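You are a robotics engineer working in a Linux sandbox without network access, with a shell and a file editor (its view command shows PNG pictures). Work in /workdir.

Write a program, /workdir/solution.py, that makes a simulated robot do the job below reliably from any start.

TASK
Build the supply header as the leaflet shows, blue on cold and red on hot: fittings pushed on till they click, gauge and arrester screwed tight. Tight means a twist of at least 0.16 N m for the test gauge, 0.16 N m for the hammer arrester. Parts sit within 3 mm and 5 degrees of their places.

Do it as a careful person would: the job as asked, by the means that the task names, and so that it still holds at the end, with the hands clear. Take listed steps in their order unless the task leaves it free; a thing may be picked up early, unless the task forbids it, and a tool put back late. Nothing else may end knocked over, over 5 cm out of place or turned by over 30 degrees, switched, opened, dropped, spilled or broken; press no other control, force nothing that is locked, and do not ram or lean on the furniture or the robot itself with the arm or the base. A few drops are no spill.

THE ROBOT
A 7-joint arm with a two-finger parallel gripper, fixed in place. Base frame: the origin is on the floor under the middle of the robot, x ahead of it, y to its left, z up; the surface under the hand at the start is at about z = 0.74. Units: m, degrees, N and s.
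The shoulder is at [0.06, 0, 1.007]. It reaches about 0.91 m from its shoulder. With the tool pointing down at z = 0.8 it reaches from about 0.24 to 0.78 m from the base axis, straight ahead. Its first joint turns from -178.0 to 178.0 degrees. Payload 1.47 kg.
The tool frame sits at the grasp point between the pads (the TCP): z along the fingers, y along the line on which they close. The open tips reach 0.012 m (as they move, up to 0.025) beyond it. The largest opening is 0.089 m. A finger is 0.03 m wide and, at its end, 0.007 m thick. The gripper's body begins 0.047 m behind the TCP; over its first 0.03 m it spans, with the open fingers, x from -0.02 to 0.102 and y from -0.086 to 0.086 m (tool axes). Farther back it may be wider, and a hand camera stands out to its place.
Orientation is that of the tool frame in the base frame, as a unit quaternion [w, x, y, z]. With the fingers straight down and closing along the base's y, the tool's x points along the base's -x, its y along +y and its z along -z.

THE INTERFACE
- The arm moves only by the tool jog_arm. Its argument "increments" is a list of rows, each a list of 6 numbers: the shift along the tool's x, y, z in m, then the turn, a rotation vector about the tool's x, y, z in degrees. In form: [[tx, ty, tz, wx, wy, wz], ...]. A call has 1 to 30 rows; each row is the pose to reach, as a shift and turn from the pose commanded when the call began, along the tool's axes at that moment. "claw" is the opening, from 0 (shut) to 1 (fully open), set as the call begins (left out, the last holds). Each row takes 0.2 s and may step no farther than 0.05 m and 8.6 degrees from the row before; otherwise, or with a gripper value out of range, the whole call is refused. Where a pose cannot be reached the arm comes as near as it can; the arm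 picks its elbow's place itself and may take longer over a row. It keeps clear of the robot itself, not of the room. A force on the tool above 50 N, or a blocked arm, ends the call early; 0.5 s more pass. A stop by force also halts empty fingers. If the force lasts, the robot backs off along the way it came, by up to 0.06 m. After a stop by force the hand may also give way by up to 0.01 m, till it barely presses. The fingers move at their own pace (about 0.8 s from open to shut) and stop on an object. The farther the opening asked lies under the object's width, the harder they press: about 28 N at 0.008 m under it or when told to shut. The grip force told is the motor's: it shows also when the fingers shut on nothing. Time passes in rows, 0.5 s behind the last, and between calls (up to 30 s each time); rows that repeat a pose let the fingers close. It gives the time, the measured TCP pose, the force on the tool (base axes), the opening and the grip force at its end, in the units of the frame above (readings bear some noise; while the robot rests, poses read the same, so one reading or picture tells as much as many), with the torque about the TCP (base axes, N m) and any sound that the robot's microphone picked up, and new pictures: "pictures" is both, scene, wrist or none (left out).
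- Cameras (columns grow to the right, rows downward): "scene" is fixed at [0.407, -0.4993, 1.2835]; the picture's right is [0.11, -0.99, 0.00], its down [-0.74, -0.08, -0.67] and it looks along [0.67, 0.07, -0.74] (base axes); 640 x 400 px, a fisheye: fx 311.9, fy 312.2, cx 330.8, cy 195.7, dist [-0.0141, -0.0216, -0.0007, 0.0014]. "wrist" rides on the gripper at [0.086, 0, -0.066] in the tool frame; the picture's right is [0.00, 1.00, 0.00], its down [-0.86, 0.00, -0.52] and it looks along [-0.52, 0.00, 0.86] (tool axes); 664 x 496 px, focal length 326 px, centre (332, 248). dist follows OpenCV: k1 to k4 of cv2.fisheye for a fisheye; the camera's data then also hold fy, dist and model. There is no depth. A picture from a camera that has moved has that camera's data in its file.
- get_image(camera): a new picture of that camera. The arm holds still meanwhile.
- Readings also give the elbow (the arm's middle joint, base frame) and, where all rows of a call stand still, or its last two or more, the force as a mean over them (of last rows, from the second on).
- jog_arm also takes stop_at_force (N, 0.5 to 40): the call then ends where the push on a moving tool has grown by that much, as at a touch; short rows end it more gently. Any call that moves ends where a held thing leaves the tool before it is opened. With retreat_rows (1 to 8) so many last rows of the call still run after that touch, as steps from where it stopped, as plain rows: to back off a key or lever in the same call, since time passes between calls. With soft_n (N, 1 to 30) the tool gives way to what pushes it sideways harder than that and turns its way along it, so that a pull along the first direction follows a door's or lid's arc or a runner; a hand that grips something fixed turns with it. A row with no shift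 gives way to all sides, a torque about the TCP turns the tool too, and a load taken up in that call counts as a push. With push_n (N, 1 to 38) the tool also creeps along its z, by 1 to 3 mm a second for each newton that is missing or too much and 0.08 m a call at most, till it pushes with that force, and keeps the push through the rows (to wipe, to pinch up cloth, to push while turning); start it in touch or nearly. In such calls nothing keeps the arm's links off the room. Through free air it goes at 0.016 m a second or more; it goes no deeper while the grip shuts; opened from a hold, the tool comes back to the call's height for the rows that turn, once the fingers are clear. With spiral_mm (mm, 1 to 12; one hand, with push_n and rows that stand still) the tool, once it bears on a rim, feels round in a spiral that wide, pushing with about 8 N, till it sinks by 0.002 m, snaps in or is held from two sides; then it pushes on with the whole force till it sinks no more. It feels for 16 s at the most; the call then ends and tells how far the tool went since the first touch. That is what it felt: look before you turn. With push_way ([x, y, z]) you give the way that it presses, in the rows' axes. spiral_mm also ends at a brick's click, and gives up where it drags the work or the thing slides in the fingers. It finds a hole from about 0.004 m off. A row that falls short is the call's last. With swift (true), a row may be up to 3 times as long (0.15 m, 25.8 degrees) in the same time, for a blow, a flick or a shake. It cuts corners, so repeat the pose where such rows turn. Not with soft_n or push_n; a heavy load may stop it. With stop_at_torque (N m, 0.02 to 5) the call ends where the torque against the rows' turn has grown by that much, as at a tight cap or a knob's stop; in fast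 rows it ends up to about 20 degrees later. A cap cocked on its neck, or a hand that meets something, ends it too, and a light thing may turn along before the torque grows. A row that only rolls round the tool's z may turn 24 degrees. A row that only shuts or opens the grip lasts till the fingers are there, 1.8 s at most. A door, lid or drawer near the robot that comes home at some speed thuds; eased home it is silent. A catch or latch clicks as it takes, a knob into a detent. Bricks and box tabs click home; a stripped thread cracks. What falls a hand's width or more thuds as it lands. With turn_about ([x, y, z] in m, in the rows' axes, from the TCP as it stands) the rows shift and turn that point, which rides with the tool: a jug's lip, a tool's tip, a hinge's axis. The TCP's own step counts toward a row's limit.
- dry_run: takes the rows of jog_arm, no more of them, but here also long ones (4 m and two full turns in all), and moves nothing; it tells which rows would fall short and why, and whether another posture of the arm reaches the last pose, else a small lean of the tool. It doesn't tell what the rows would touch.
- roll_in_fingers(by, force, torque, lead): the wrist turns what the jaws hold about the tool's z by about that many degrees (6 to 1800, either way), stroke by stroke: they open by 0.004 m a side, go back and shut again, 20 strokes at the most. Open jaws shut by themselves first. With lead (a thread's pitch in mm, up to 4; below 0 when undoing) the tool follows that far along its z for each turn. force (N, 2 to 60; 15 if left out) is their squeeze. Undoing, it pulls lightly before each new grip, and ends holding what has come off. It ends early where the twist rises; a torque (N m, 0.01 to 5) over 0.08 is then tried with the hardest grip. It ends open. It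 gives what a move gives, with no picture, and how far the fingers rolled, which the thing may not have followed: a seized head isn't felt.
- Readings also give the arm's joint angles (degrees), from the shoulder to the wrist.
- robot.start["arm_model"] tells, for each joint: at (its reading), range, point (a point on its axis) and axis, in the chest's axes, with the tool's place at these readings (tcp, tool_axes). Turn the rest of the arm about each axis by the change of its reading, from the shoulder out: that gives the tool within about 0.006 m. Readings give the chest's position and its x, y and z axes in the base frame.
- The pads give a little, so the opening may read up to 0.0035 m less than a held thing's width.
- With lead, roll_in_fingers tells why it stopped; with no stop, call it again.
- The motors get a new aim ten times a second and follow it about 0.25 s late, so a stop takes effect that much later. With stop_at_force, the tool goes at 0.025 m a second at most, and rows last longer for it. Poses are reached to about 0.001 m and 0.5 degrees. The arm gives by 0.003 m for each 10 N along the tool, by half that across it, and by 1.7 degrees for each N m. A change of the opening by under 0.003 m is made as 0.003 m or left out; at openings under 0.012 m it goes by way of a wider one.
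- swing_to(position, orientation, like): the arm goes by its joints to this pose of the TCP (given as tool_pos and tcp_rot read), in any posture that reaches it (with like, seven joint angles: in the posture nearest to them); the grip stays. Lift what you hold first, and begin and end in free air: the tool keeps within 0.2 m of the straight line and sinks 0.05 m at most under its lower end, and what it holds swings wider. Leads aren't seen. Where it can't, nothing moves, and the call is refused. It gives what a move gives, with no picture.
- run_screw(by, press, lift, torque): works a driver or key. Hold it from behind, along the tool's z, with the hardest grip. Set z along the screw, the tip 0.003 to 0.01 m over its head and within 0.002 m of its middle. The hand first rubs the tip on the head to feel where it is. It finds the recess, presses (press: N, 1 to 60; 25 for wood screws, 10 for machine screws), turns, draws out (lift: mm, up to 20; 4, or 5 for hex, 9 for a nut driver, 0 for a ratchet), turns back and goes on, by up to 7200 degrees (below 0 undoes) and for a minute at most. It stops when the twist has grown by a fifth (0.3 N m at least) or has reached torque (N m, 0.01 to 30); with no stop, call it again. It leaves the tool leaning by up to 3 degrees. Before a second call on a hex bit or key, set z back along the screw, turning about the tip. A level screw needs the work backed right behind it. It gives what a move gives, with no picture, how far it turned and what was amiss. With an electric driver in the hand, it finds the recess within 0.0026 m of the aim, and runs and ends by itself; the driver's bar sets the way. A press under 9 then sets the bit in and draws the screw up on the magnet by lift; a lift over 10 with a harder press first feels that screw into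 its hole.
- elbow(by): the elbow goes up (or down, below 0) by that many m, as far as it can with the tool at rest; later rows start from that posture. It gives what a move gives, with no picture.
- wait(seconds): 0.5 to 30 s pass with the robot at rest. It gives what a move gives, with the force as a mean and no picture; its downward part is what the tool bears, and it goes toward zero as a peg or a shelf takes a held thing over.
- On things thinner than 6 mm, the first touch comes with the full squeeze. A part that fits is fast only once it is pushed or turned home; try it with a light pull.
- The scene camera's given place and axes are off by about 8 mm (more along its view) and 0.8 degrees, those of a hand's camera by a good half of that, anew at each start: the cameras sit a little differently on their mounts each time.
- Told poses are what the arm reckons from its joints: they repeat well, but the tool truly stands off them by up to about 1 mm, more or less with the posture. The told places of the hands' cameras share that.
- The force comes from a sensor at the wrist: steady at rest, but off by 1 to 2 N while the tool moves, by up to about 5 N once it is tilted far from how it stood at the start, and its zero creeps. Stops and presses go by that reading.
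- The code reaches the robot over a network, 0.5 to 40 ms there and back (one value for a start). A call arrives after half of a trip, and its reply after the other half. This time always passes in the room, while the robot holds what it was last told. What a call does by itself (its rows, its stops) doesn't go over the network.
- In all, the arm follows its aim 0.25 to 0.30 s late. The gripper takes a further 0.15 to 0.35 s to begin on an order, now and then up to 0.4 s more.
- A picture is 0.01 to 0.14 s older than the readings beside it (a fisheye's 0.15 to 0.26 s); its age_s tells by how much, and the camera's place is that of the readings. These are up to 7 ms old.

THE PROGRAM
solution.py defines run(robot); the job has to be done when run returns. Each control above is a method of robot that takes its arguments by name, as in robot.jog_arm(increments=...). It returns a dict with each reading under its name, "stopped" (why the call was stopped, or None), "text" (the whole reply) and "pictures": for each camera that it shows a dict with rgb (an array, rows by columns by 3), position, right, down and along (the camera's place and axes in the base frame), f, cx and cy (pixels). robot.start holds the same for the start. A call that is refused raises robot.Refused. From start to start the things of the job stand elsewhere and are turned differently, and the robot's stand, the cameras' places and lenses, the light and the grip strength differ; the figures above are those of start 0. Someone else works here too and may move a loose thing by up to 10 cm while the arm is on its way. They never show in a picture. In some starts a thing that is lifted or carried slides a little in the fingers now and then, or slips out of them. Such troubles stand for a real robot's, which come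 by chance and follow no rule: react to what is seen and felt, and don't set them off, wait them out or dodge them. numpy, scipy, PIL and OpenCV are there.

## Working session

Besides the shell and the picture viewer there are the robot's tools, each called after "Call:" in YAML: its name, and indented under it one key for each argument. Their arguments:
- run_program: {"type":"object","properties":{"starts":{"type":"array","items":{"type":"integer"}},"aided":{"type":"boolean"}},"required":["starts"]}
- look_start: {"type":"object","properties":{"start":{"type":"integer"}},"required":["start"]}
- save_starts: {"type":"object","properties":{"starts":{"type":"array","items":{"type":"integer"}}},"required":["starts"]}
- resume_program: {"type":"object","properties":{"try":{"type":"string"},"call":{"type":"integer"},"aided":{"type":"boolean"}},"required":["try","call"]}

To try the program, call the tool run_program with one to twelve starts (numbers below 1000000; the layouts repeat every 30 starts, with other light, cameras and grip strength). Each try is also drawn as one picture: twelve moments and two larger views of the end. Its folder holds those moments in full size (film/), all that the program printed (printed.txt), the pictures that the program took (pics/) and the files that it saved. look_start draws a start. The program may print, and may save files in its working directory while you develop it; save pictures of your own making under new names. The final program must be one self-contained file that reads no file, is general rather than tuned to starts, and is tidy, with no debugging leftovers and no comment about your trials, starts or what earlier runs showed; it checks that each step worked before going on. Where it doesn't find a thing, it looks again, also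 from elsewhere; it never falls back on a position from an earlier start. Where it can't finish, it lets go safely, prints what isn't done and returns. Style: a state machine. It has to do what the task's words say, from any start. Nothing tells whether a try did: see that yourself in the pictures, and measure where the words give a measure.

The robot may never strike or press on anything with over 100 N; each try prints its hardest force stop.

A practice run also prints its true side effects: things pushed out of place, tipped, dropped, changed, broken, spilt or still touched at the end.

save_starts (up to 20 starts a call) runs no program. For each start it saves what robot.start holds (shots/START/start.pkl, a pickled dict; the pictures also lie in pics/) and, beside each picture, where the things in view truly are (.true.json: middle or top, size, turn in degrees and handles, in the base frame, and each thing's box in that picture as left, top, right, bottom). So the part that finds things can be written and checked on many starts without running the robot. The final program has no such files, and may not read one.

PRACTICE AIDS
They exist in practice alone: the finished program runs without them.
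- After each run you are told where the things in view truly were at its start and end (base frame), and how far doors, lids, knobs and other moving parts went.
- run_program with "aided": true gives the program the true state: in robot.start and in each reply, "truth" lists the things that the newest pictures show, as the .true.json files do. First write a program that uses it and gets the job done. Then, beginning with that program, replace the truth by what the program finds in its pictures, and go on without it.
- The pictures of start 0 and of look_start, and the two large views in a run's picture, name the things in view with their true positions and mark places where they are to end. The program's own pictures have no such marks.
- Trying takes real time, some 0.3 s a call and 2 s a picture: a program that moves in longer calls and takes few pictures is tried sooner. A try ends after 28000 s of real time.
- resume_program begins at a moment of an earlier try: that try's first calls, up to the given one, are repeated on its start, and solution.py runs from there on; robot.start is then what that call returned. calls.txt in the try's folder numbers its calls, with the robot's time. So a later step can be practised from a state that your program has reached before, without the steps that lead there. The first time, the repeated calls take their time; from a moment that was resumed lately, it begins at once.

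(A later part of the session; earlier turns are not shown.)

Call:
run_program:
  starts: [130,131,132,133,134,135,136,137,138,139]
  aided: false

```text
start 130: the program ran to its end; ended at 1652 s after 890 calls; force stops 0; side effects: none; picture: runs/047_start130/film.png
truly, at the start (base frame, m): blue shut-off valve middle [0.693, 0.29, 0.751], turned 92.0 degrees; blue pipe tail middle [0.7, 0.44, 0.785], turned -90.0 degrees; brass end cap middle [0.465, 0.232, 0.754], turned 69.0 degrees; blue shut-off valve middle [0.567, 0.313, 0.751], turned -11.0 degrees; blue pipe tail middle [0.7, 0.39, 0.785], turned -90.0 degrees; brass end cap middle [0.741, 0.214, 0.754], turned -56.0 degrees; brass end cap middle [0.773, 0.343, 0.754], turned -66.0 degrees; test gauge middle [0.741, 0.142, 0.764], turned -20.0 degrees; red shut-off valve middle [0.457, 0.117, 0.751], turned -138.0 degrees; red pipe tail middle [0.7, -0.26, 0.785], turned -90.0 degrees; brass end cap middle [0.48, -0.167, 0.754], turned -151.0 degrees; red shut-off valve middle [0.521, -0.091, 0.771], turned 133.0 degrees; red pipe tail middle [0.7, -0.21, 0.785], turned -90.0 degrees; brass end cap middle [0.882, -0.209, 0.754], turned -129.0 degrees; brass end cap middle [0.56, -0.195, 0.754], turned -73.0 degrees; hammer arrester middle [0.735, -0.091, 0.754], turned 123.0 degrees
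truly, at the end (base frame, m): blue shut-off valve middle [0.643, 0.205, 0.833], turned -89.0 degrees; blue pipe tail middle [0.65, 0.13, 0.884], turned -115.0 degrees; brass end cap middle [0.57, 0.125, 0.816], turned 34.0 degrees; blue shut-off valve middle [0.643, 0.13, 0.833], turned -90.0 degrees; blue pipe tail middle [0.65, 0.205, 0.884], turned -113.0 degrees; brass end cap middle [0.65, 0.055, 0.816], turned -98.0 degrees; brass end cap middle [0.65, 0.205, 0.918], turned -83.0 degrees; test gauge middle [0.65, -0.03, 0.826], turned -17.0 degrees; red shut-off valve middle [0.563, 0.05, 0.833], turned -90.0 degrees; red pipe tail middle [0.57, 0.05, 0.884], turned -76.0 degrees; brass end cap middle [0.57, -0.025, 0.918], turned -133.0 degrees; red shut-off valve middle [0.563, -0.025, 0.833], turned -91.0 degrees; red pipe tail middle [0.57, -0.025, 0.884], turned -81.0 degrees; brass end cap middle [0.57, 0.05, 0.918], turned -22.0 degrees; brass end cap middle [0.65, 0.13, 0.918], turned -51.0 degrees; hammer arrester middle [0.57, 0.21, 0.853], turned -22.0 degrees
found 16 parts
1: the hammer arrester is on
2: the test gauge is on
3: the end cap is on
4: the end cap is on
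5: the blue valve is on
6: the blue valve is on
7: the red valve is on
8: the red valve is on
9: the blue tail is on
10: the blue tail is on
11: the red tail is on
12: the red tail is on
13: the end cap is on
14: the end cap is on
15: the end cap is on
16: the end cap is on
the header is built

start 131: the program ran to its end; ended at 1920 s after 1088 calls; force stops 0; side effects: none; picture: runs/047_start131/film.png
truly, at the start (base frame, m): blue shut-off valve middle [0.708, 0.027, 0.751], turned -157.0 degrees; blue pipe tail middle [0.806, -0.184, 0.785], turned -135.0 degrees; brass end cap middle [0.399, -0.262, 0.754], turned 136.0 degrees; blue shut-off valve middle [0.578, -0.035, 0.751], turned 163.0 degrees; blue pipe tail middle [0.771, -0.219, 0.785], turned -135.0 degrees; brass end cap middle [0.852, -0.322, 0.754], turned 108.0 degrees; brass end cap middle [0.862, -0.158, 0.754], turned 112.0 degrees; test gauge middle [0.492, -0.209, 0.764], turned -162.0 degrees; red shut-off valve middle [0.21, -0.54, 0.751], turned 104.0 degrees; red pipe tail middle [0.311, -0.679, 0.785], turned -135.0 degrees; brass end cap middle [0.251, -0.748, 0.754], turned -89.0 degrees; red shut-off valve middle [0.522, -0.482, 0.771], turned -61.0 degrees; red pipe tail middle [0.346, -0.643, 0.785], turned -135.0 degrees; brass end cap middle [0.335, -0.479, 0.754], turned -146.0 degrees; brass end cap middle [0.319, -0.542, 0.754], turned -6.0 degrees; hammer arrester middle [0.331, -0.294, 0.754], turned -178.0 degrees
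truly, at the end (base frame, m): blue shut-off valve middle [0.547, -0.363, 0.833], turned -134.0 degrees; blue pipe tail middle [0.552, -0.368, 0.884], turned -150.0 degrees; brass end cap middle [0.491, -0.315, 0.816], turned 73.0 degrees; blue shut-off valve middle [0.6, -0.31, 0.833], turned -134.0 degrees; blue pipe tail middle [0.605, -0.315, 0.884], turned -146.0 degrees; brass end cap middle [0.605, -0.315, 0.918], turned 37.0 degrees; brass end cap middle [0.438, -0.368, 0.918], turned 112.0 degrees; test gauge middle [0.438, -0.481, 0.826], turned 148.0 degrees; red shut-off valve middle [0.433, -0.363, 0.833], turned -134.0 degrees; red pipe tail middle [0.438, -0.368, 0.884], turned -118.0 degrees; brass end cap middle [0.385, -0.421, 0.918], turned -71.0 degrees; red shut-off valve middle [0.38, -0.416, 0.833], turned -135.0 degrees; red pipe tail middle [0.385, -0.421, 0.884], turned -123.0 degrees; brass end cap middle [0.499, -0.421, 0.816], turned -117.0 degrees; brass end cap middle [0.552, -0.368, 0.918], turned 4.0 degrees; hammer arrester middle [0.552, -0.255, 0.853], turned -174.0 degrees
found 16 parts
1: the hammer arrester is on
2: the test gauge is on
3: the end cap is on
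4: the end cap is on
the part has left the fingers
5: the blue valve is on
6: the blue valve is on
7: the red valve is on
the part has left the fingers
8: the red valve is on
9: the blue tail is on
10: the blue tail is on
11: the red tail is on
12: the red tail is on
13: the end cap is on
14: the end cap is on
15: the end cap is on
the part has left the fingers
16: the end cap is on
the header is built

start 132: the program ran to its end; ended at 1598 s after 875 calls; force stops 0; side effects: none; picture: runs/047_start132/film.png
truly, at the start (base frame, m): blue shut-off valve middle [0.435, 0.183, 0.751], turned 121.0 degrees; blue pipe tail middle [0.7, 0.54, 0.785], turned -90.0 degrees; brass end cap middle [0.567, 0.681, 0.754], turned -152.0 degrees; blue shut-off valve middle [0.376, 0.397, 0.751], turned 128.0 degrees; blue pipe tail middle [0.7, 0.49, 0.785], turned -90.0 degrees; brass end cap middle [0.625, 0.506, 0.754], turned 2.0 degrees; brass end cap middle [0.766, 0.373, 0.754], turned 174.0 degrees; test gauge middle [0.457, 0.528, 0.764], turned -6.0 degrees; red shut-off valve middle [0.522, -0.197, 0.751], turned 146.0 degrees; red pipe tail middle [0.7, -0.16, 0.785], turned -90.0 degrees; brass end cap middle [0.711, 0.283, 0.754], turned 68.0 degrees; red shut-off valve middle [0.82, -0.078, 0.751], turned -54.0 degrees; red pipe tail middle [0.7, -0.11, 0.785], turned -90.0 degrees; brass end cap middle [0.586, -0.011, 0.754], turned 65.0 degrees; brass end cap middle [0.767, 0.035, 0.754], turned -77.0 degrees; hammer arrester middle [0.432, -0.051, 0.754], turned -130.0 degrees
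truly, at the end (base frame, m): blue shut-off valve middle [0.643, 0.305, 0.833], turned -90.0 degrees; blue pipe tail middle [0.65, 0.23, 0.884], turned -111.0 degrees; brass end cap middle [0.57, 0.15, 0.918], turned -76.0 degrees; blue shut-off valve middle [0.643, 0.23, 0.833], turned -90.0 degrees; blue pipe tail middle [0.65, 0.305, 0.884], turned -102.0 degrees; brass end cap middle [0.57, 0.075, 0.918], turned -28.0 degrees; brass end cap middle [0.65, 0.305, 0.918], turned 174.0 degrees; test gauge middle [0.65, 0.07, 0.826], turned -32.0 degrees; red shut-off valve middle [0.563, 0.075, 0.833], turned -90.0 degrees; red pipe tail middle [0.57, 0.15, 0.884], turned -57.0 degrees; brass end cap middle [0.57, 0.225, 0.816], turned 82.0 degrees; red shut-off valve middle [0.563, 0.15, 0.833], turned -90.0 degrees; red pipe tail middle [0.57, 0.075, 0.884], turned -81.0 degrees; brass end cap middle [0.65, 0.23, 0.918], turned 103.0 degrees; brass end cap middle [0.65, 0.155, 0.816], turned -97.0 degrees; hammer arrester middle [0.57, 0.31, 0.853], turned -143.0 degrees
found 16 parts
1: the hammer arrester is on
2: the test gauge is on
3: the end cap is on
4: the end cap is on
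5: the blue valve is on
6: the blue valve is on
7: the red valve is on
8: the red valve is on
9: the blue tail is on
10: the blue tail is on
11: the red tail is on
12: the red tail is on
13: the end cap is on
14: the end cap is on
15: the end cap is on
16: the end cap is on
the header is built

start 133: the program ran to its end; ended at 1710 s after 947 calls; force stops 0; side effects: none; picture: runs/047_start133/film.png
truly, at the start (base frame, m): blue shut-off valve middle [0.485, 0.277, 0.751], turned 157.0 degrees; blue pipe tail middle [0.7, 0.54, 0.785], turned -90.0 degrees; brass end cap middle [0.747, 0.13, 0.754], turned 39.0 degrees; blue shut-off valve middle [0.776, 0.379, 0.751], turned -71.0 degrees; blue pipe tail middle [0.7, 0.49, 0.785], turned -90.0 degrees; brass end cap middle [0.777, 0.057, 0.754], turned -3.0 degrees; brass end cap middle [0.414, 0.325, 0.754], turned -14.0 degrees; test gauge middle [0.358, 0.391, 0.764], turned 82.0 degrees; red shut-off valve middle [0.572, -0.18, 0.751], turned -68.0 degrees; red pipe tail middle [0.7, -0.16, 0.785], turned -90.0 degrees; brass end cap middle [0.469, 0.178, 0.754], turned 140.0 degrees; red shut-off valve middle [0.815, -0.152, 0.751], turned -17.0 degrees; red pipe tail middle [0.7, -0.11, 0.785], turned -90.0 degrees; brass end cap middle [0.38, -0.163, 0.754], turned -47.0 degrees; brass end cap middle [0.71, -0.236, 0.754], turned 149.0 degrees; hammer arrester middle [0.665, -0.023, 0.754], turned -65.0 degrees
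truly, at the end (base frame, m): blue shut-off valve middle [0.643, 0.305, 0.833], turned -89.0 degrees; blue pipe tail middle [0.65, 0.23, 0.884], turned -118.0 degrees; brass end cap middle [0.65, 0.155, 0.816], turned 19.0 degrees; blue shut-off valve middle [0.643, 0.23, 0.833], turned -90.0 degrees; blue pipe tail middle [0.65, 0.305, 0.884], turned -95.0 degrees; brass end cap middle [0.65, 0.23, 0.918], turned -19.0 degrees; brass end cap middle [0.65, 0.305, 0.918], turned -29.0 degrees; test gauge middle [0.65, 0.07, 0.826], turned 56.0 degrees; red shut-off valve middle [0.563, 0.075, 0.833], turned -90.0 degrees; red pipe tail middle [0.57, 0.15, 0.884], turned -62.0 degrees; brass end cap middle [0.57, 0.225, 0.816], turned 85.0 degrees; red shut-off valve middle [0.563, 0.15, 0.833], turned -91.0 degrees; red pipe tail middle [0.57, 0.075, 0.884], turned -85.0 degrees; brass end cap middle [0.57, 0.075, 0.918], turned -28.0 degrees; brass end cap middle [0.57, 0.15, 0.918], turned 174.0 degrees; hammer arrester middle [0.57, 0.31, 0.853], turned -23.0 degrees
found 16 parts
1: the hammer arrester is on
2: the test gauge is on
3: the end cap is on
4: the end cap is on
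5: the blue valve is on
stopped in row 2: the held thing left the tool; the commanded pose is now the measured one
stopped in row 4: the held thing left the tool; the commanded pose is now the measured one
6: the blue valve is on
7: the red valve is on
8: the red valve is on
9: the blue tail is on
10: the blue tail is on
11: the red tail is on
12: the red tail is on
13: the end cap is on
14: the end cap is on
15: the end cap is on
16: the end cap is on
the header is built

start 134: the program ran to its end; ended at 1544 s after 830 calls; force stops 0; side effects: none; picture: runs/047_start134/film.png
truly, at the start (base frame, m): blue shut-off valve middle [0.561, 0.222, 0.751], turned 128.0 degrees; blue pipe tail middle [0.7, 0.34, 0.785], turned -90.0 degrees; brass end cap middle [0.496, -0.05, 0.754], turned 24.0 degrees; blue shut-off valve middle [0.867, 0.225, 0.751], turned -168.0 degrees; blue pipe tail middle [0.7, 0.29, 0.785], turned -90.0 degrees; brass end cap middle [0.486, 0.021, 0.754], turned 150.0 degrees; brass end cap middle [0.598, 0.401, 0.754], turned 4.0 degrees; test gauge middle [0.511, 0.133, 0.764], turned -161.0 degrees; red shut-off valve middle [0.517, -0.261, 0.751], turned 89.0 degrees; red pipe tail middle [0.7, -0.36, 0.785], turned -90.0 degrees; brass end cap middle [0.433, -0.215, 0.754], turned -133.0 degrees; red shut-off valve middle [0.5, -0.122, 0.751], turned -26.0 degrees; red pipe tail middle [0.7, -0.31, 0.785], turned -90.0 degrees; brass end cap middle [0.529, -0.446, 0.754], turned 78.0 degrees; brass end cap middle [0.69, -0.455, 0.754], turned -161.0 degrees; hammer arrester middle [0.43, -0.345, 0.754], turned -167.0 degrees
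truly, at the end (base frame, m): blue shut-off valve middle [0.643, 0.105, 0.833], turned -90.0 degrees; blue pipe tail middle [0.65, 0.03, 0.884], turned -124.0 degrees; brass end cap middle [0.65, -0.045, 0.816], turned 22.0 degrees; blue shut-off valve middle [0.643, 0.03, 0.833], turned -90.0 degrees; blue pipe tail middle [0.65, 0.105, 0.884], turned -98.0 degrees; brass end cap middle [0.57, 0.025, 0.816], turned -128.0 degrees; brass end cap middle [0.65, 0.105, 0.918], turned -9.0 degrees; test gauge middle [0.65, -0.13, 0.826], turned 93.0 degrees; red shut-off valve middle [0.563, -0.05, 0.833], turned -90.0 degrees; red pipe tail middle [0.57, -0.05, 0.884], turned -62.0 degrees; brass end cap middle [0.65, 0.03, 0.918], turned -113.0 degrees; red shut-off valve middle [0.563, -0.125, 0.833], turned -90.0 degrees; red pipe tail middle [0.57, -0.125, 0.884], turned -79.0 degrees; brass end cap middle [0.57, -0.125, 0.918], turned 97.0 degrees; brass end cap middle [0.57, -0.05, 0.918], turned -121.0 degrees; hammer arrester middle [0.57, 0.11, 0.853], turned -174.0 degrees
found 16 parts
1: the hammer arrester is on
2: the test gauge is on
3: the end cap is on
4: the end cap is on
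5: the blue valve is on
6: the blue valve is on
7: the red valve is on
8: the red valve is on
9: the blue tail is on
10: the blue tail is on
11: the red tail is on
12: the red tail is on
13: the end cap is on
14: the end cap is on
15: the end cap is on
16: the end cap is on
the header is built

start 135: the program ran to its end; ended at 1541 s after 822 calls; force stops 0; side effects: none; picture: runs/047_start135/film.png
truly, at the start (base frame, m): blue shut-off valve middle [0.731, 0.334, 0.751], turned 123.0 degrees; blue pipe tail middle [0.7, 0.49, 0.785], turned -90.0 degrees; brass end cap middle [0.347, 0.379, 0.754], turned 83.0 degrees; blue shut-off valve middle [0.568, 0.584, 0.751], turned 13.0 degrees; blue pipe tail middle [0.7, 0.44, 0.785], turned -90.0 degrees; brass end cap middle [0.477, 0.354, 0.754], turned -89.0 degrees; brass end cap middle [0.537, 0.425, 0.754], turned -78.0 degrees; test gauge middle [0.736, 0.18, 0.764], turned 62.0 degrees; red shut-off valve middle [0.361, -0.085, 0.751], turned 21.0 degrees; red pipe tail middle [0.7, -0.21, 0.785], turned -90.0 degrees; brass end cap middle [0.448, 0.048, 0.754], turned -127.0 degrees; red shut-off valve middle [0.55, -0.1, 0.751], turned -28.0 degrees; red pipe tail middle [0.7, -0.16, 0.785], turned -90.0 degrees; brass end cap middle [0.64, -0.342, 0.754], turned 132.0 degrees; brass end cap middle [0.415, -0.011, 0.754], turned -149.0 degrees; hammer arrester middle [0.532, -0.239, 0.754], turned -86.0 degrees
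truly, at the end (base frame, m): blue shut-off valve middle [0.643, 0.255, 0.833], turned -91.0 degrees; blue pipe tail middle [0.65, 0.18, 0.884], turned -118.0 degrees; brass end cap middle [0.57, 0.1, 0.918], turned 58.0 degrees; blue shut-off valve middle [0.643, 0.18, 0.833], turned -90.0 degrees; blue pipe tail middle [0.65, 0.255, 0.884], turned -95.0 degrees; brass end cap middle [0.57, 0.175, 0.816], turned -121.0 degrees; brass end cap middle [0.65, 0.255, 0.918], turned -95.0 degrees; test gauge middle [0.65, 0.02, 0.826], turned 60.0 degrees; red shut-off valve middle [0.563, 0.1, 0.833], turned -90.0 degrees; red pipe tail middle [0.57, 0.1, 0.884], turned -81.0 degrees; brass end cap middle [0.65, 0.105, 0.816], turned -151.0 degrees; red shut-off valve middle [0.563, 0.025, 0.833], turned -89.0 degrees; red pipe tail middle [0.57, 0.025, 0.884], turned -88.0 degrees; brass end cap middle [0.57, 0.025, 0.918], turned 158.0 degrees; brass end cap middle [0.65, 0.18, 0.918], turned -142.0 degrees; hammer arrester middle [0.57, 0.26, 0.853], turned -7.0 degrees
found 16 parts
1: the hammer arrester is on
2: the test gauge is on
3: the end cap is on
4: the end cap is on
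5: the blue valve is on
6: the blue valve is on
7: the red valve is on
8: the red valve is on
9: the blue tail is on
10: the blue tail is on
11: the red tail is on
12: the red tail is on
13: the end cap is on
14: the end cap is on
the jaws didn't close squarely on the end cap
15: the end cap is on
16: the end cap is on
the header is built

start 136: the program ran to its end; ended at 1531 s after 845 calls; force stops 0; side effects: none; picture: runs/047_start136/film.png
truly, at the start (base frame, m): blue shut-off valve middle [0.744, 0.337, 0.751], turned -44.0 degrees; blue pipe tail middle [0.7, 0.54, 0.785], turned -90.0 degrees; brass end cap middle [0.409, 0.28, 0.754], turned -17.0 degrees; blue shut-off valve middle [0.447, 0.621, 0.751], turned 127.0 degrees; blue pipe tail middle [0.7, 0.49, 0.785], turned -90.0 degrees; brass end cap middle [0.449, 0.362, 0.754], turned 116.0 degrees; brass end cap middle [0.614, 0.444, 0.754], turned 165.0 degrees; test gauge middle [0.442, 0.51, 0.764], turned 20.0 degrees; red shut-off valve middle [0.498, -0.019, 0.751], turned -137.0 degrees; red pipe tail middle [0.7, -0.16, 0.785], turned -90.0 degrees; brass end cap middle [0.629, -0.146, 0.754], turned 81.0 degrees; red shut-off valve middle [0.747, 0.221, 0.751], turned 158.0 degrees; red pipe tail middle [0.7, -0.11, 0.785], turned -90.0 degrees; brass end cap middle [0.71, 0.096, 0.754], turned 23.0 degrees; brass end cap middle [0.671, -0.006, 0.754], turned -80.0 degrees; hammer arrester middle [0.444, 0.113, 0.754], turned 18.0 degrees
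truly, at the end (base frame, m): blue shut-off valve middle [0.643, 0.305, 0.833], turned -90.0 degrees; blue pipe tail middle [0.65, 0.23, 0.884], turned -111.0 degrees; brass end cap middle [0.57, 0.225, 0.816], turned -46.0 degrees; blue shut-off valve middle [0.643, 0.23, 0.833], turned -89.0 degrees; blue pipe tail middle [0.65, 0.305, 0.884], turned -90.0 degrees; brass end cap middle [0.57, 0.15, 0.918], turned 94.0 degrees; brass end cap middle [0.65, 0.305, 0.918], turned 157.0 degrees; test gauge middle [0.65, 0.07, 0.826], turned -9.0 degrees; red shut-off valve middle [0.563, 0.075, 0.833], turned -91.0 degrees; red pipe tail middle [0.57, 0.15, 0.884], turned -68.0 degrees; brass end cap middle [0.57, 0.075, 0.918], turned 99.0 degrees; red shut-off valve middle [0.563, 0.15, 0.833], turned -89.0 degrees; red pipe tail middle [0.57, 0.075, 0.884], turned -82.0 degrees; brass end cap middle [0.65, 0.155, 0.816], turned 38.0 degrees; brass end cap middle [0.65, 0.23, 0.918], turned -60.0 degrees; hammer arrester middle [0.57, 0.31, 0.853], turned 18.0 degrees
found 16 parts
1: the hammer arrester is on
2: the test gauge is on
3: the end cap is on
4: the end cap is on
5: the blue valve is on
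6: the blue valve is on
7: the red valve is on
8: the red valve is on
9: the blue tail is on
10: the blue tail is on
11: the red tail is on
12: the red tail is on
13: the end cap is on
14: the end cap is on
15: the end cap is on
16: the end cap is on
the header is built

start 137: the program ran to its end; ended at 1535 s after 822 calls; force stops 0; side effects: none; picture: runs/047_start137/film.png
truly, at the start (base frame, m): blue shut-off valve middle [0.365, 0.165, 0.751], turned 67.0 degrees; blue pipe tail middle [0.7, 0.24, 0.785], turned -90.0 degrees; brass end cap middle [0.403, 0.06, 0.754], turned 3.0 degrees; blue shut-off valve middle [0.498, 0.21, 0.751], turned 111.0 degrees; blue pipe tail middle [0.7, 0.19, 0.785], turned -90.0 degrees; brass end cap middle [0.636, 0.275, 0.754], turned -127.0 degrees; brass end cap middle [0.795, 0.188, 0.754], turned 170.0 degrees; test gauge middle [0.641, 0.353, 0.764], turned 125.0 degrees; red shut-off valve middle [0.735, -0.143, 0.751], turned -30.0 degrees; red pipe tail middle [0.7, -0.46, 0.785], turned -90.0 degrees; brass end cap middle [0.579, -0.395, 0.754], turned 146.0 degrees; red shut-off valve middle [0.357, -0.18, 0.751], turned -58.0 degrees; red pipe tail middle [0.7, -0.41, 0.785], turned -90.0 degrees; brass end cap middle [0.506, -0.316, 0.754], turned -101.0 degrees; brass end cap middle [0.704, -0.554, 0.754], turned 51.0 degrees; hammer arrester middle [0.605, -0.302, 0.754], turned -88.0 degrees
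truly, at the end (base frame, m): blue shut-off valve middle [0.643, -0.07, 0.833], turned -89.0 degrees; blue pipe tail middle [0.65, -0.07, 0.884], turned -107.0 degrees; brass end cap middle [0.57, -0.075, 0.816], turned -8.0 degrees; blue shut-off valve middle [0.643, 0.005, 0.833], turned -90.0 degrees; blue pipe tail middle [0.65, 0.005, 0.884], turned -97.0 degrees; brass end cap middle [0.57, -0.15, 0.918], turned -156.0 degrees; brass end cap middle [0.65, 0.005, 0.918], turned 158.0 degrees; test gauge middle [0.65, -0.23, 0.826], turned 104.0 degrees; red shut-off valve middle [0.563, -0.225, 0.833], turned -89.0 degrees; red pipe tail middle [0.57, -0.15, 0.884], turned -72.0 degrees; brass end cap middle [0.65, -0.07, 0.918], turned 161.0 degrees; red shut-off valve middle [0.563, -0.15, 0.833], turned -89.0 degrees; red pipe tail middle [0.57, -0.225, 0.884], turned -85.0 degrees; brass end cap middle [0.65, -0.145, 0.816], turned -81.0 degrees; brass end cap middle [0.57, -0.225, 0.918], turned 173.0 degrees; hammer arrester middle [0.57, 0.01, 0.853], turned 171.0 degrees
found 16 parts
1: the hammer arrester is on
2: the test gauge is on
3: the end cap is on
4: the end cap is on
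5: the blue valve is on
6: the blue valve is on
7: the red valve is on
8: the red valve is on
9: the blue tail is on
10: the blue tail is on
11: the red tail is on
12: the red tail is on
13: the end cap is on
14: the end cap is on
15: the end cap is on
16: the end cap is on
the header is built

start 138: the program ran to its end; ended at 2257 s after 1255 calls; force stops 0; side effects: none; picture: runs/047_start138/film.png
truly, at the start (base frame, m): blue shut-off valve middle [0.736, 0.18, 0.751], turned 71.0 degrees; blue pipe tail middle [0.7, 0.34, 0.785], turned -90.0 degrees; brass end cap middle [0.772, -0.085, 0.754], turned -34.0 degrees; blue shut-off valve middle [0.561, 0.266, 0.751], turned -112.0 degrees; blue pipe tail middle [0.7, 0.29, 0.785], turned -90.0 degrees; brass end cap middle [0.642, 0.37, 0.754], turned 140.0 degrees; brass end cap middle [0.529, 0.427, 0.754], turned 114.0 degrees; test gauge middle [0.466, 0.122, 0.764], turned 57.0 degrees; red shut-off valve middle [0.607, -0.314, 0.751], turned -77.0 degrees; red pipe tail middle [0.7, -0.36, 0.785], turned -90.0 degrees; brass end cap middle [0.451, -0.26, 0.754], turned 97.0 degrees; red shut-off valve middle [0.466, 0.007, 0.751], turned -14.0 degrees; red pipe tail middle [0.7, -0.31, 0.785], turned -90.0 degrees; brass end cap middle [0.594, -0.424, 0.754], turned 44.0 degrees; brass end cap middle [0.471, -0.188, 0.754], turned 108.0 degrees; hammer arrester middle [0.75, -0.205, 0.754], turned 40.0 degrees
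truly, at the end (base frame, m): blue shut-off valve middle [0.643, 0.105, 0.833], turned -90.0 degrees; blue pipe tail middle [0.65, 0.03, 0.884], turned -120.0 degrees; brass end cap middle [0.65, -0.045, 0.816], turned -22.0 degrees; blue shut-off valve middle [0.643, 0.03, 0.833], turned -90.0 degrees; blue pipe tail middle [0.65, 0.105, 0.884], turned -99.0 degrees; brass end cap middle [0.65, 0.105, 0.918], turned 136.0 degrees; brass end cap middle [0.57, -0.05, 0.918], turned 78.0 degrees; test gauge middle [0.65, -0.13, 0.826], turned 131.0 degrees; red shut-off valve middle [0.563, -0.05, 0.833], turned -89.0 degrees; red pipe tail middle [0.57, -0.05, 0.884], turned -59.0 degrees; brass end cap middle [0.65, 0.03, 0.918], turned 123.0 degrees; red shut-off valve middle [0.563, -0.125, 0.833], turned -90.0 degrees; red pipe tail middle [0.57, -0.125, 0.884], turned -70.0 degrees; brass end cap middle [0.57, -0.125, 0.918], turned 22.0 degrees; brass end cap middle [0.57, 0.025, 0.816], turned 129.0 degrees; hammer arrester middle [0.57, 0.11, 0.853], turned -163.0 degrees
found 16 parts
1: the hammer arrester is on
stopped in row 3: the held thing left the tool; the commanded pose is now the measured one
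2: the test gauge is on
3: the end cap is on
4: the end cap is on
the part has left the fingers
5: the blue valve is on
6: the blue valve is on
the part has left the fingers
the part has left the fingers
the part has left the fingers
7: the red valve is on
8: the red valve is on
9: the blue tail is on
10: the blue tail is on
11: the red tail is on
12: the red tail is on
13: the end cap is on
14: the end cap is on
the part has left the fingers
15: the end cap is on
16: the end cap is on
the header is built

start 139: the program ran to its end; ended at 2203 s after 1248 calls; force stops 0; side effects: none; picture: runs/047_start139/film.png
truly, at the start (base frame, m): blue shut-off valve middle [0.5, 0.246, 0.751], turned -12.0 degrees; blue pipe tail middle [0.7, 0.54, 0.785], turned -90.0 degrees; brass end cap middle [0.486, 0.576, 0.754], turned 130.0 degrees; blue shut-off valve middle [0.765, 0.312, 0.751], turned 154.0 degrees; blue pipe tail middle [0.7, 0.49, 0.785], turned -90.0 degrees; brass end cap middle [0.525, 0.395, 0.754], turned 86.0 degrees; brass end cap middle [0.508, 0.341, 0.754], turned -170.0 degrees; test gauge middle [0.723, 0.23, 0.764], turned 79.0 degrees; red shut-off valve middle [0.552, -0.033, 0.751], turned -175.0 degrees; red pipe tail middle [0.7, -0.16, 0.785], turned -90.0 degrees; brass end cap middle [0.502, 0.13, 0.754], turned -36.0 degrees; red shut-off valve middle [0.543, -0.155, 0.751], turned 13.0 degrees; red pipe tail middle [0.7, -0.11, 0.785], turned -90.0 degrees; brass end cap middle [0.606, -0.222, 0.754], turned -156.0 degrees; brass end cap middle [0.439, 0.137, 0.754], turned 31.0 degrees; hammer arrester middle [0.868, -0.107, 0.754], turned 136.0 degrees
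truly, at the end (base frame, m): blue shut-off valve middle [0.643, 0.23, 0.833], turned -90.0 degrees; blue pipe tail middle [0.65, 0.23, 0.884], turned -120.0 degrees; brass end cap middle [0.57, 0.15, 0.918], turned -15.0 degrees; blue shut-off valve middle [0.643, 0.305, 0.833], turned -89.0 degrees; blue pipe tail middle [0.65, 0.305, 0.884], turned -100.0 degrees; brass end cap middle [0.65, 0.305, 0.918], turned 60.0 degrees; brass end cap middle [0.57, 0.225, 0.816], turned -157.0 degrees; test gauge middle [0.65, 0.07, 0.826], turned 85.0 degrees; red shut-off valve middle [0.563, 0.075, 0.833], turned -90.0 degrees; red pipe tail middle [0.57, 0.15, 0.884], turned -64.0 degrees; brass end cap middle [0.65, 0.155, 0.816], turned -21.0 degrees; red shut-off valve middle [0.563, 0.15, 0.833], turned -91.0 degrees; red pipe tail middle [0.57, 0.075, 0.884], turned -76.0 degrees; brass end cap middle [0.57, 0.075, 0.918], turned -137.0 degrees; brass end cap middle [0.65, 0.23, 0.918], turned -88.0 degrees; hammer arrester middle [0.57, 0.31, 0.853], turned -33.0 degrees
found 16 parts
1: the hammer arrester is on
2: the test gauge is on
3: the end cap is on
4: the end cap is on
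5: the blue valve is on
stopped in row 23: the held thing left the tool; the commanded pose is now the measured one
6: the blue valve is on
7: the red valve is on
8: the red valve is on
9: the blue tail is on
10: the blue tail is on
11: the red tail is on
12: the red tail is on
13: the end cap is on
the part has left the fingers
the part has left the fingers
14: the end cap is on
15: the end cap is on
the part has left the fingers
16: the end cap is on
the header is built
```

```bash
cd /workdir; cmp solution.py tmp/solution_final_d.py && echo same; ls runs/047_start130 runs/047_start130/film | head -40; for s in 130 131 132 133 134 135 136 137 138 139; do echo "== $s: left=$(grep -c 'left the' runs/047_start$s/printed.txt) square=$(grep -c 'squarely' runs/047_start$s/printed.txt) last=$(tail -1 runs/047_start$s/printed.txt)"; done; head -5 runs/047_start130/calls.txt
```

```text
same
runs/047_start130:
calls.txt
film
film.png
pics
printed.txt
solution.py

runs/047_start130/film:
00_0s.png
01_35s.png
02_90s.png
03_131s.png
04_194s.png
05_277s.png
06_503s.png
07_719s.png
08_982s.png
09_1215s.png
10_1420s.png
11_1652s.png
== 130: left=0 square=0 last=the header is built
== 131: left=3 square=0 last=the header is built
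== 132: left=0 square=0 last=the header is built
== 133: left=2 square=0 last=the header is built
== 134: left=0 square=0 last=the header is built
== 135: left=0 square=1 last=the header is built
== 136: left=0 square=0 last=the header is built
== 137: left=0 square=0 last=the header is built
== 138: left=6 square=0 last=the header is built
== 139: left=4 square=0 last=the header is built
1 3.5 s swing_to
2 5.2 s jog_arm
3 5.9 s jog_arm
4 6.7 s jog_arm
5 6.7 s get_image
```

View /workdir/runs/047_start138/film.png

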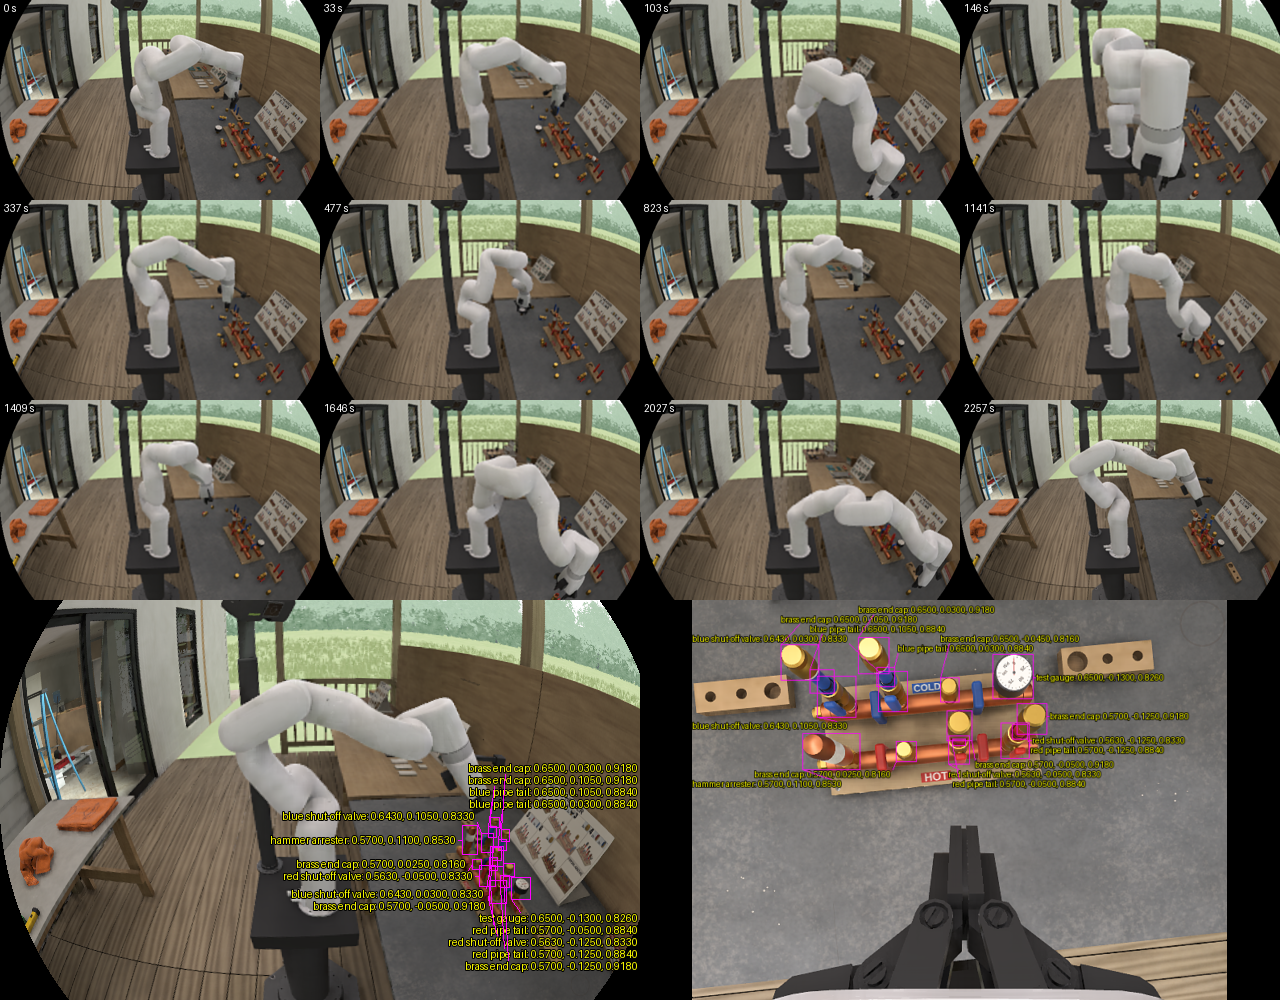

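```bash
cd /workdir; grep -n "roll_in_fingers" -B22 -A26 solution.py | sed -n 1,130p; echo ----; grep -n -i -E "TIGHT|TWIST" solution.py | head -20; echo ----; grep -n -i -E "open\(|np\.load|pickle|imread|imwrite|truth|trace|debug|start [0-9]|trial|earlier run" solution.py; grep -n -E "^(import|from) " solution.py; for s in 130 131 132 133 134 135 136 137 138 139; do cmp solution.py runs/047_start$s/solution.py; done; echo checked
```

```text
1385-            if max(norm(left[:3]) / MM, norm(left[3:])) < (0.3 if tries < 2 else 3):
1386-                return
1387-            self.glide(tool)
1388-        raise Setback("the arm doesn't get to where it should be")
1389-
1390-    def rise(self, height, pace=0.025):
1391-        self.glide(shift(0, 0, height) @ self.tool, pace)
1392-
1393-    def lower(self, depth, pace, force=3):
1394-        """Goes straight down by this much at the most. Tells whether it met something."""
1395-        return bool(self.glide(shift(0, 0, -depth) @ self.tool, pace, stop_at_force=force, may_stop=True)["stopped"])
1396-
1397-    def push_down(self, force, rows, pace=0.0, **options):
1398-        """Presses straight down with this force; with a pace, a few newtons harder."""
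1399-        down = -self.tool[2, :3]
1400-        self.jog(np.outer(np.arange(1, rows + 1), np.r_[pace * down, 0, 0, 0]),
1401-                 push_n=force, push_way=down.tolist(), may_stop=True, **options)
1402-
1403-    def roll(self, degrees, lead, **options):
1404-        """Turns a screwed part till something stops it. Gives the reason."""
1405-        self.squeezes = False
1406-        for _ in range(4):
1407:            reply = self.note(self.robot.roll_in_fingers(by=degrees, lead=np.sign(degrees) * lead, **options))
1408-            if reply["stopped"]:
1409-                return reply["stopped"]
1410-        return ""
1411-
1412-    def follow(self, tools, **options):
1413-        while len(tools):
1414-            rows = np.array([step_of(step) for step in inverse(self.tool) @ tools[:30]])
1415-            count = np.argmax(np.r_[norm(rows[:, 3:]), 180] > 140)
1416-            self.jog(rows[:count], **options)
1417-            tools = tools[count:]
1418-
1419-    def swing(self, joints):
1420-        """Goes by the joints to a posture high over the table."""
1421-        tool = forward(joints[None])[0][0]
1422-        quaternion = np.roll(Rotation.from_matrix(tool[:3, :3]).as_quat(), 1)
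1423-        self.command(self.robot.swing_to, position=place_of(tool).tolist(), orientation=quaternion.tolist(),
1424-                     like=joints.tolist())
1425-
1426-    def snapshot(self):
1427-        return self.robot.get_image(camera="wrist")["pictures"]["wrist"], self.tool, self.opening
1428-
1429-    def posture(self):
1430-        """The posture that the plans assume for the present pose; the arm's own may have drifted from it."""
1431-        planned = solve(self.tool[None])[0]
1432-        return planned if abs(planned[6] - self.joints[6]) < 180 else self.joints
1433-
----
2:sets each on its seat in the leaflet's order, and screws it tight or presses it till it clicks."""
958:        twist = np.cross(at[:, :3, :3], tools[:, :3, :3], axis=1).sum(2) / 2
959:        miss = np.c_[place_of(tools) - place_of(at), 0.2 * twist]
973:    """How awkward a posture is: the arm nearly stretched, or the wrist twisted far."""
1475:TWIST = 0.25         # N m, a safe step over the 0.16 that count as tight
1501:        self.tight = False           # whether it has been screwed tight
1741:            self.tight = "torque asked" in arm.roll(1800, kind.lead, torque=TWIST)
1762:        return self.tick_off if self.tight and self.proud < 0.003 else self.take_off
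1806:            self.tight = False
1821:        self.move, self.tight, self.efforts, self.arm.clicks = None, False, 0, 0
----
3:from contextlib import suppress
4:from dataclasses import dataclass
5:from functools import cache
7:import cv2
8:import numpy as np
9:from scipy.spatial.transform import Rotation
checked
```

View /workdir/runs/047_start131/film.png

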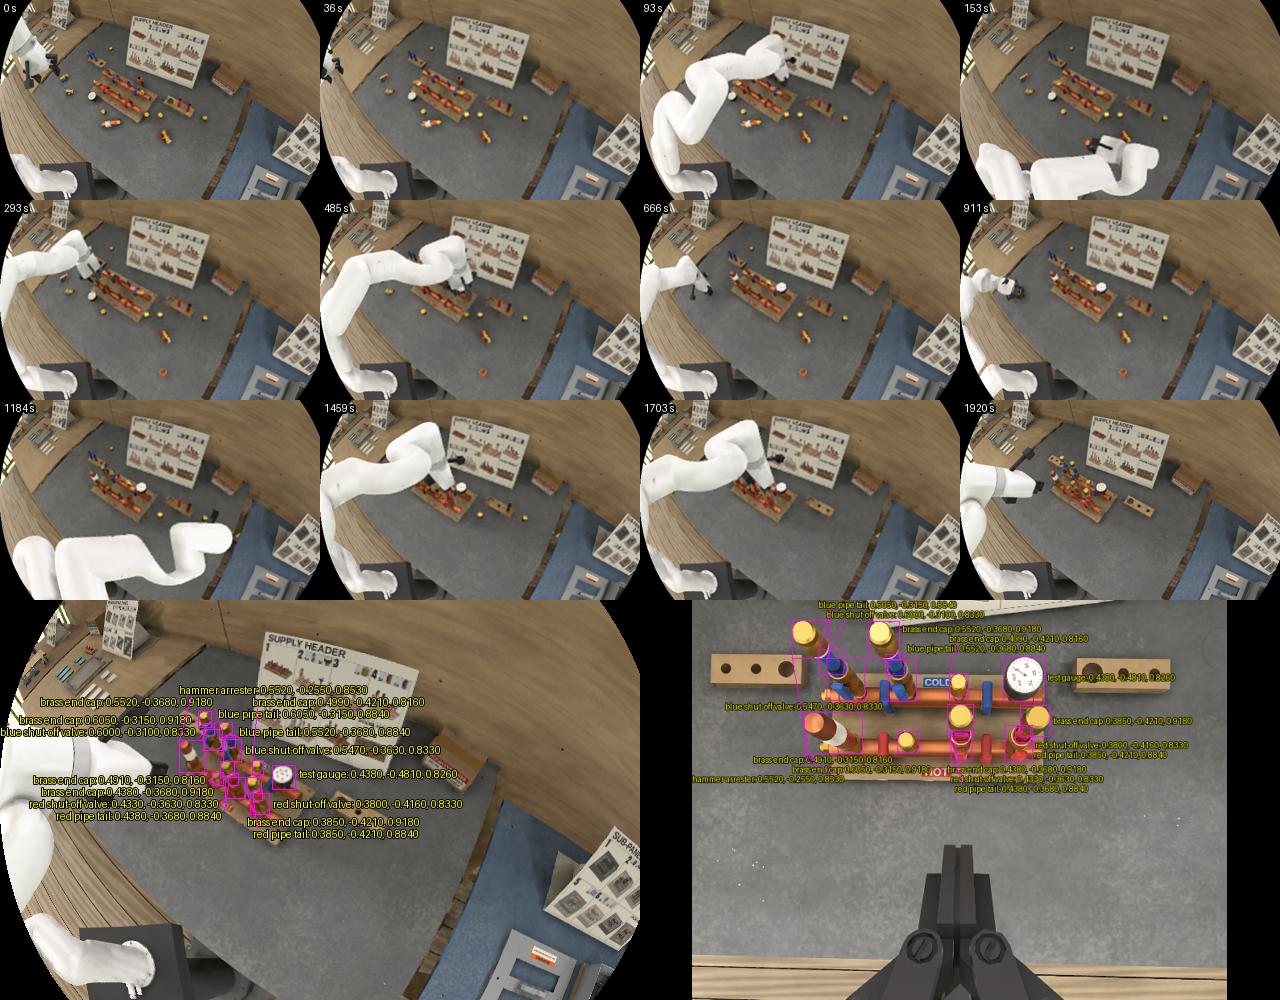

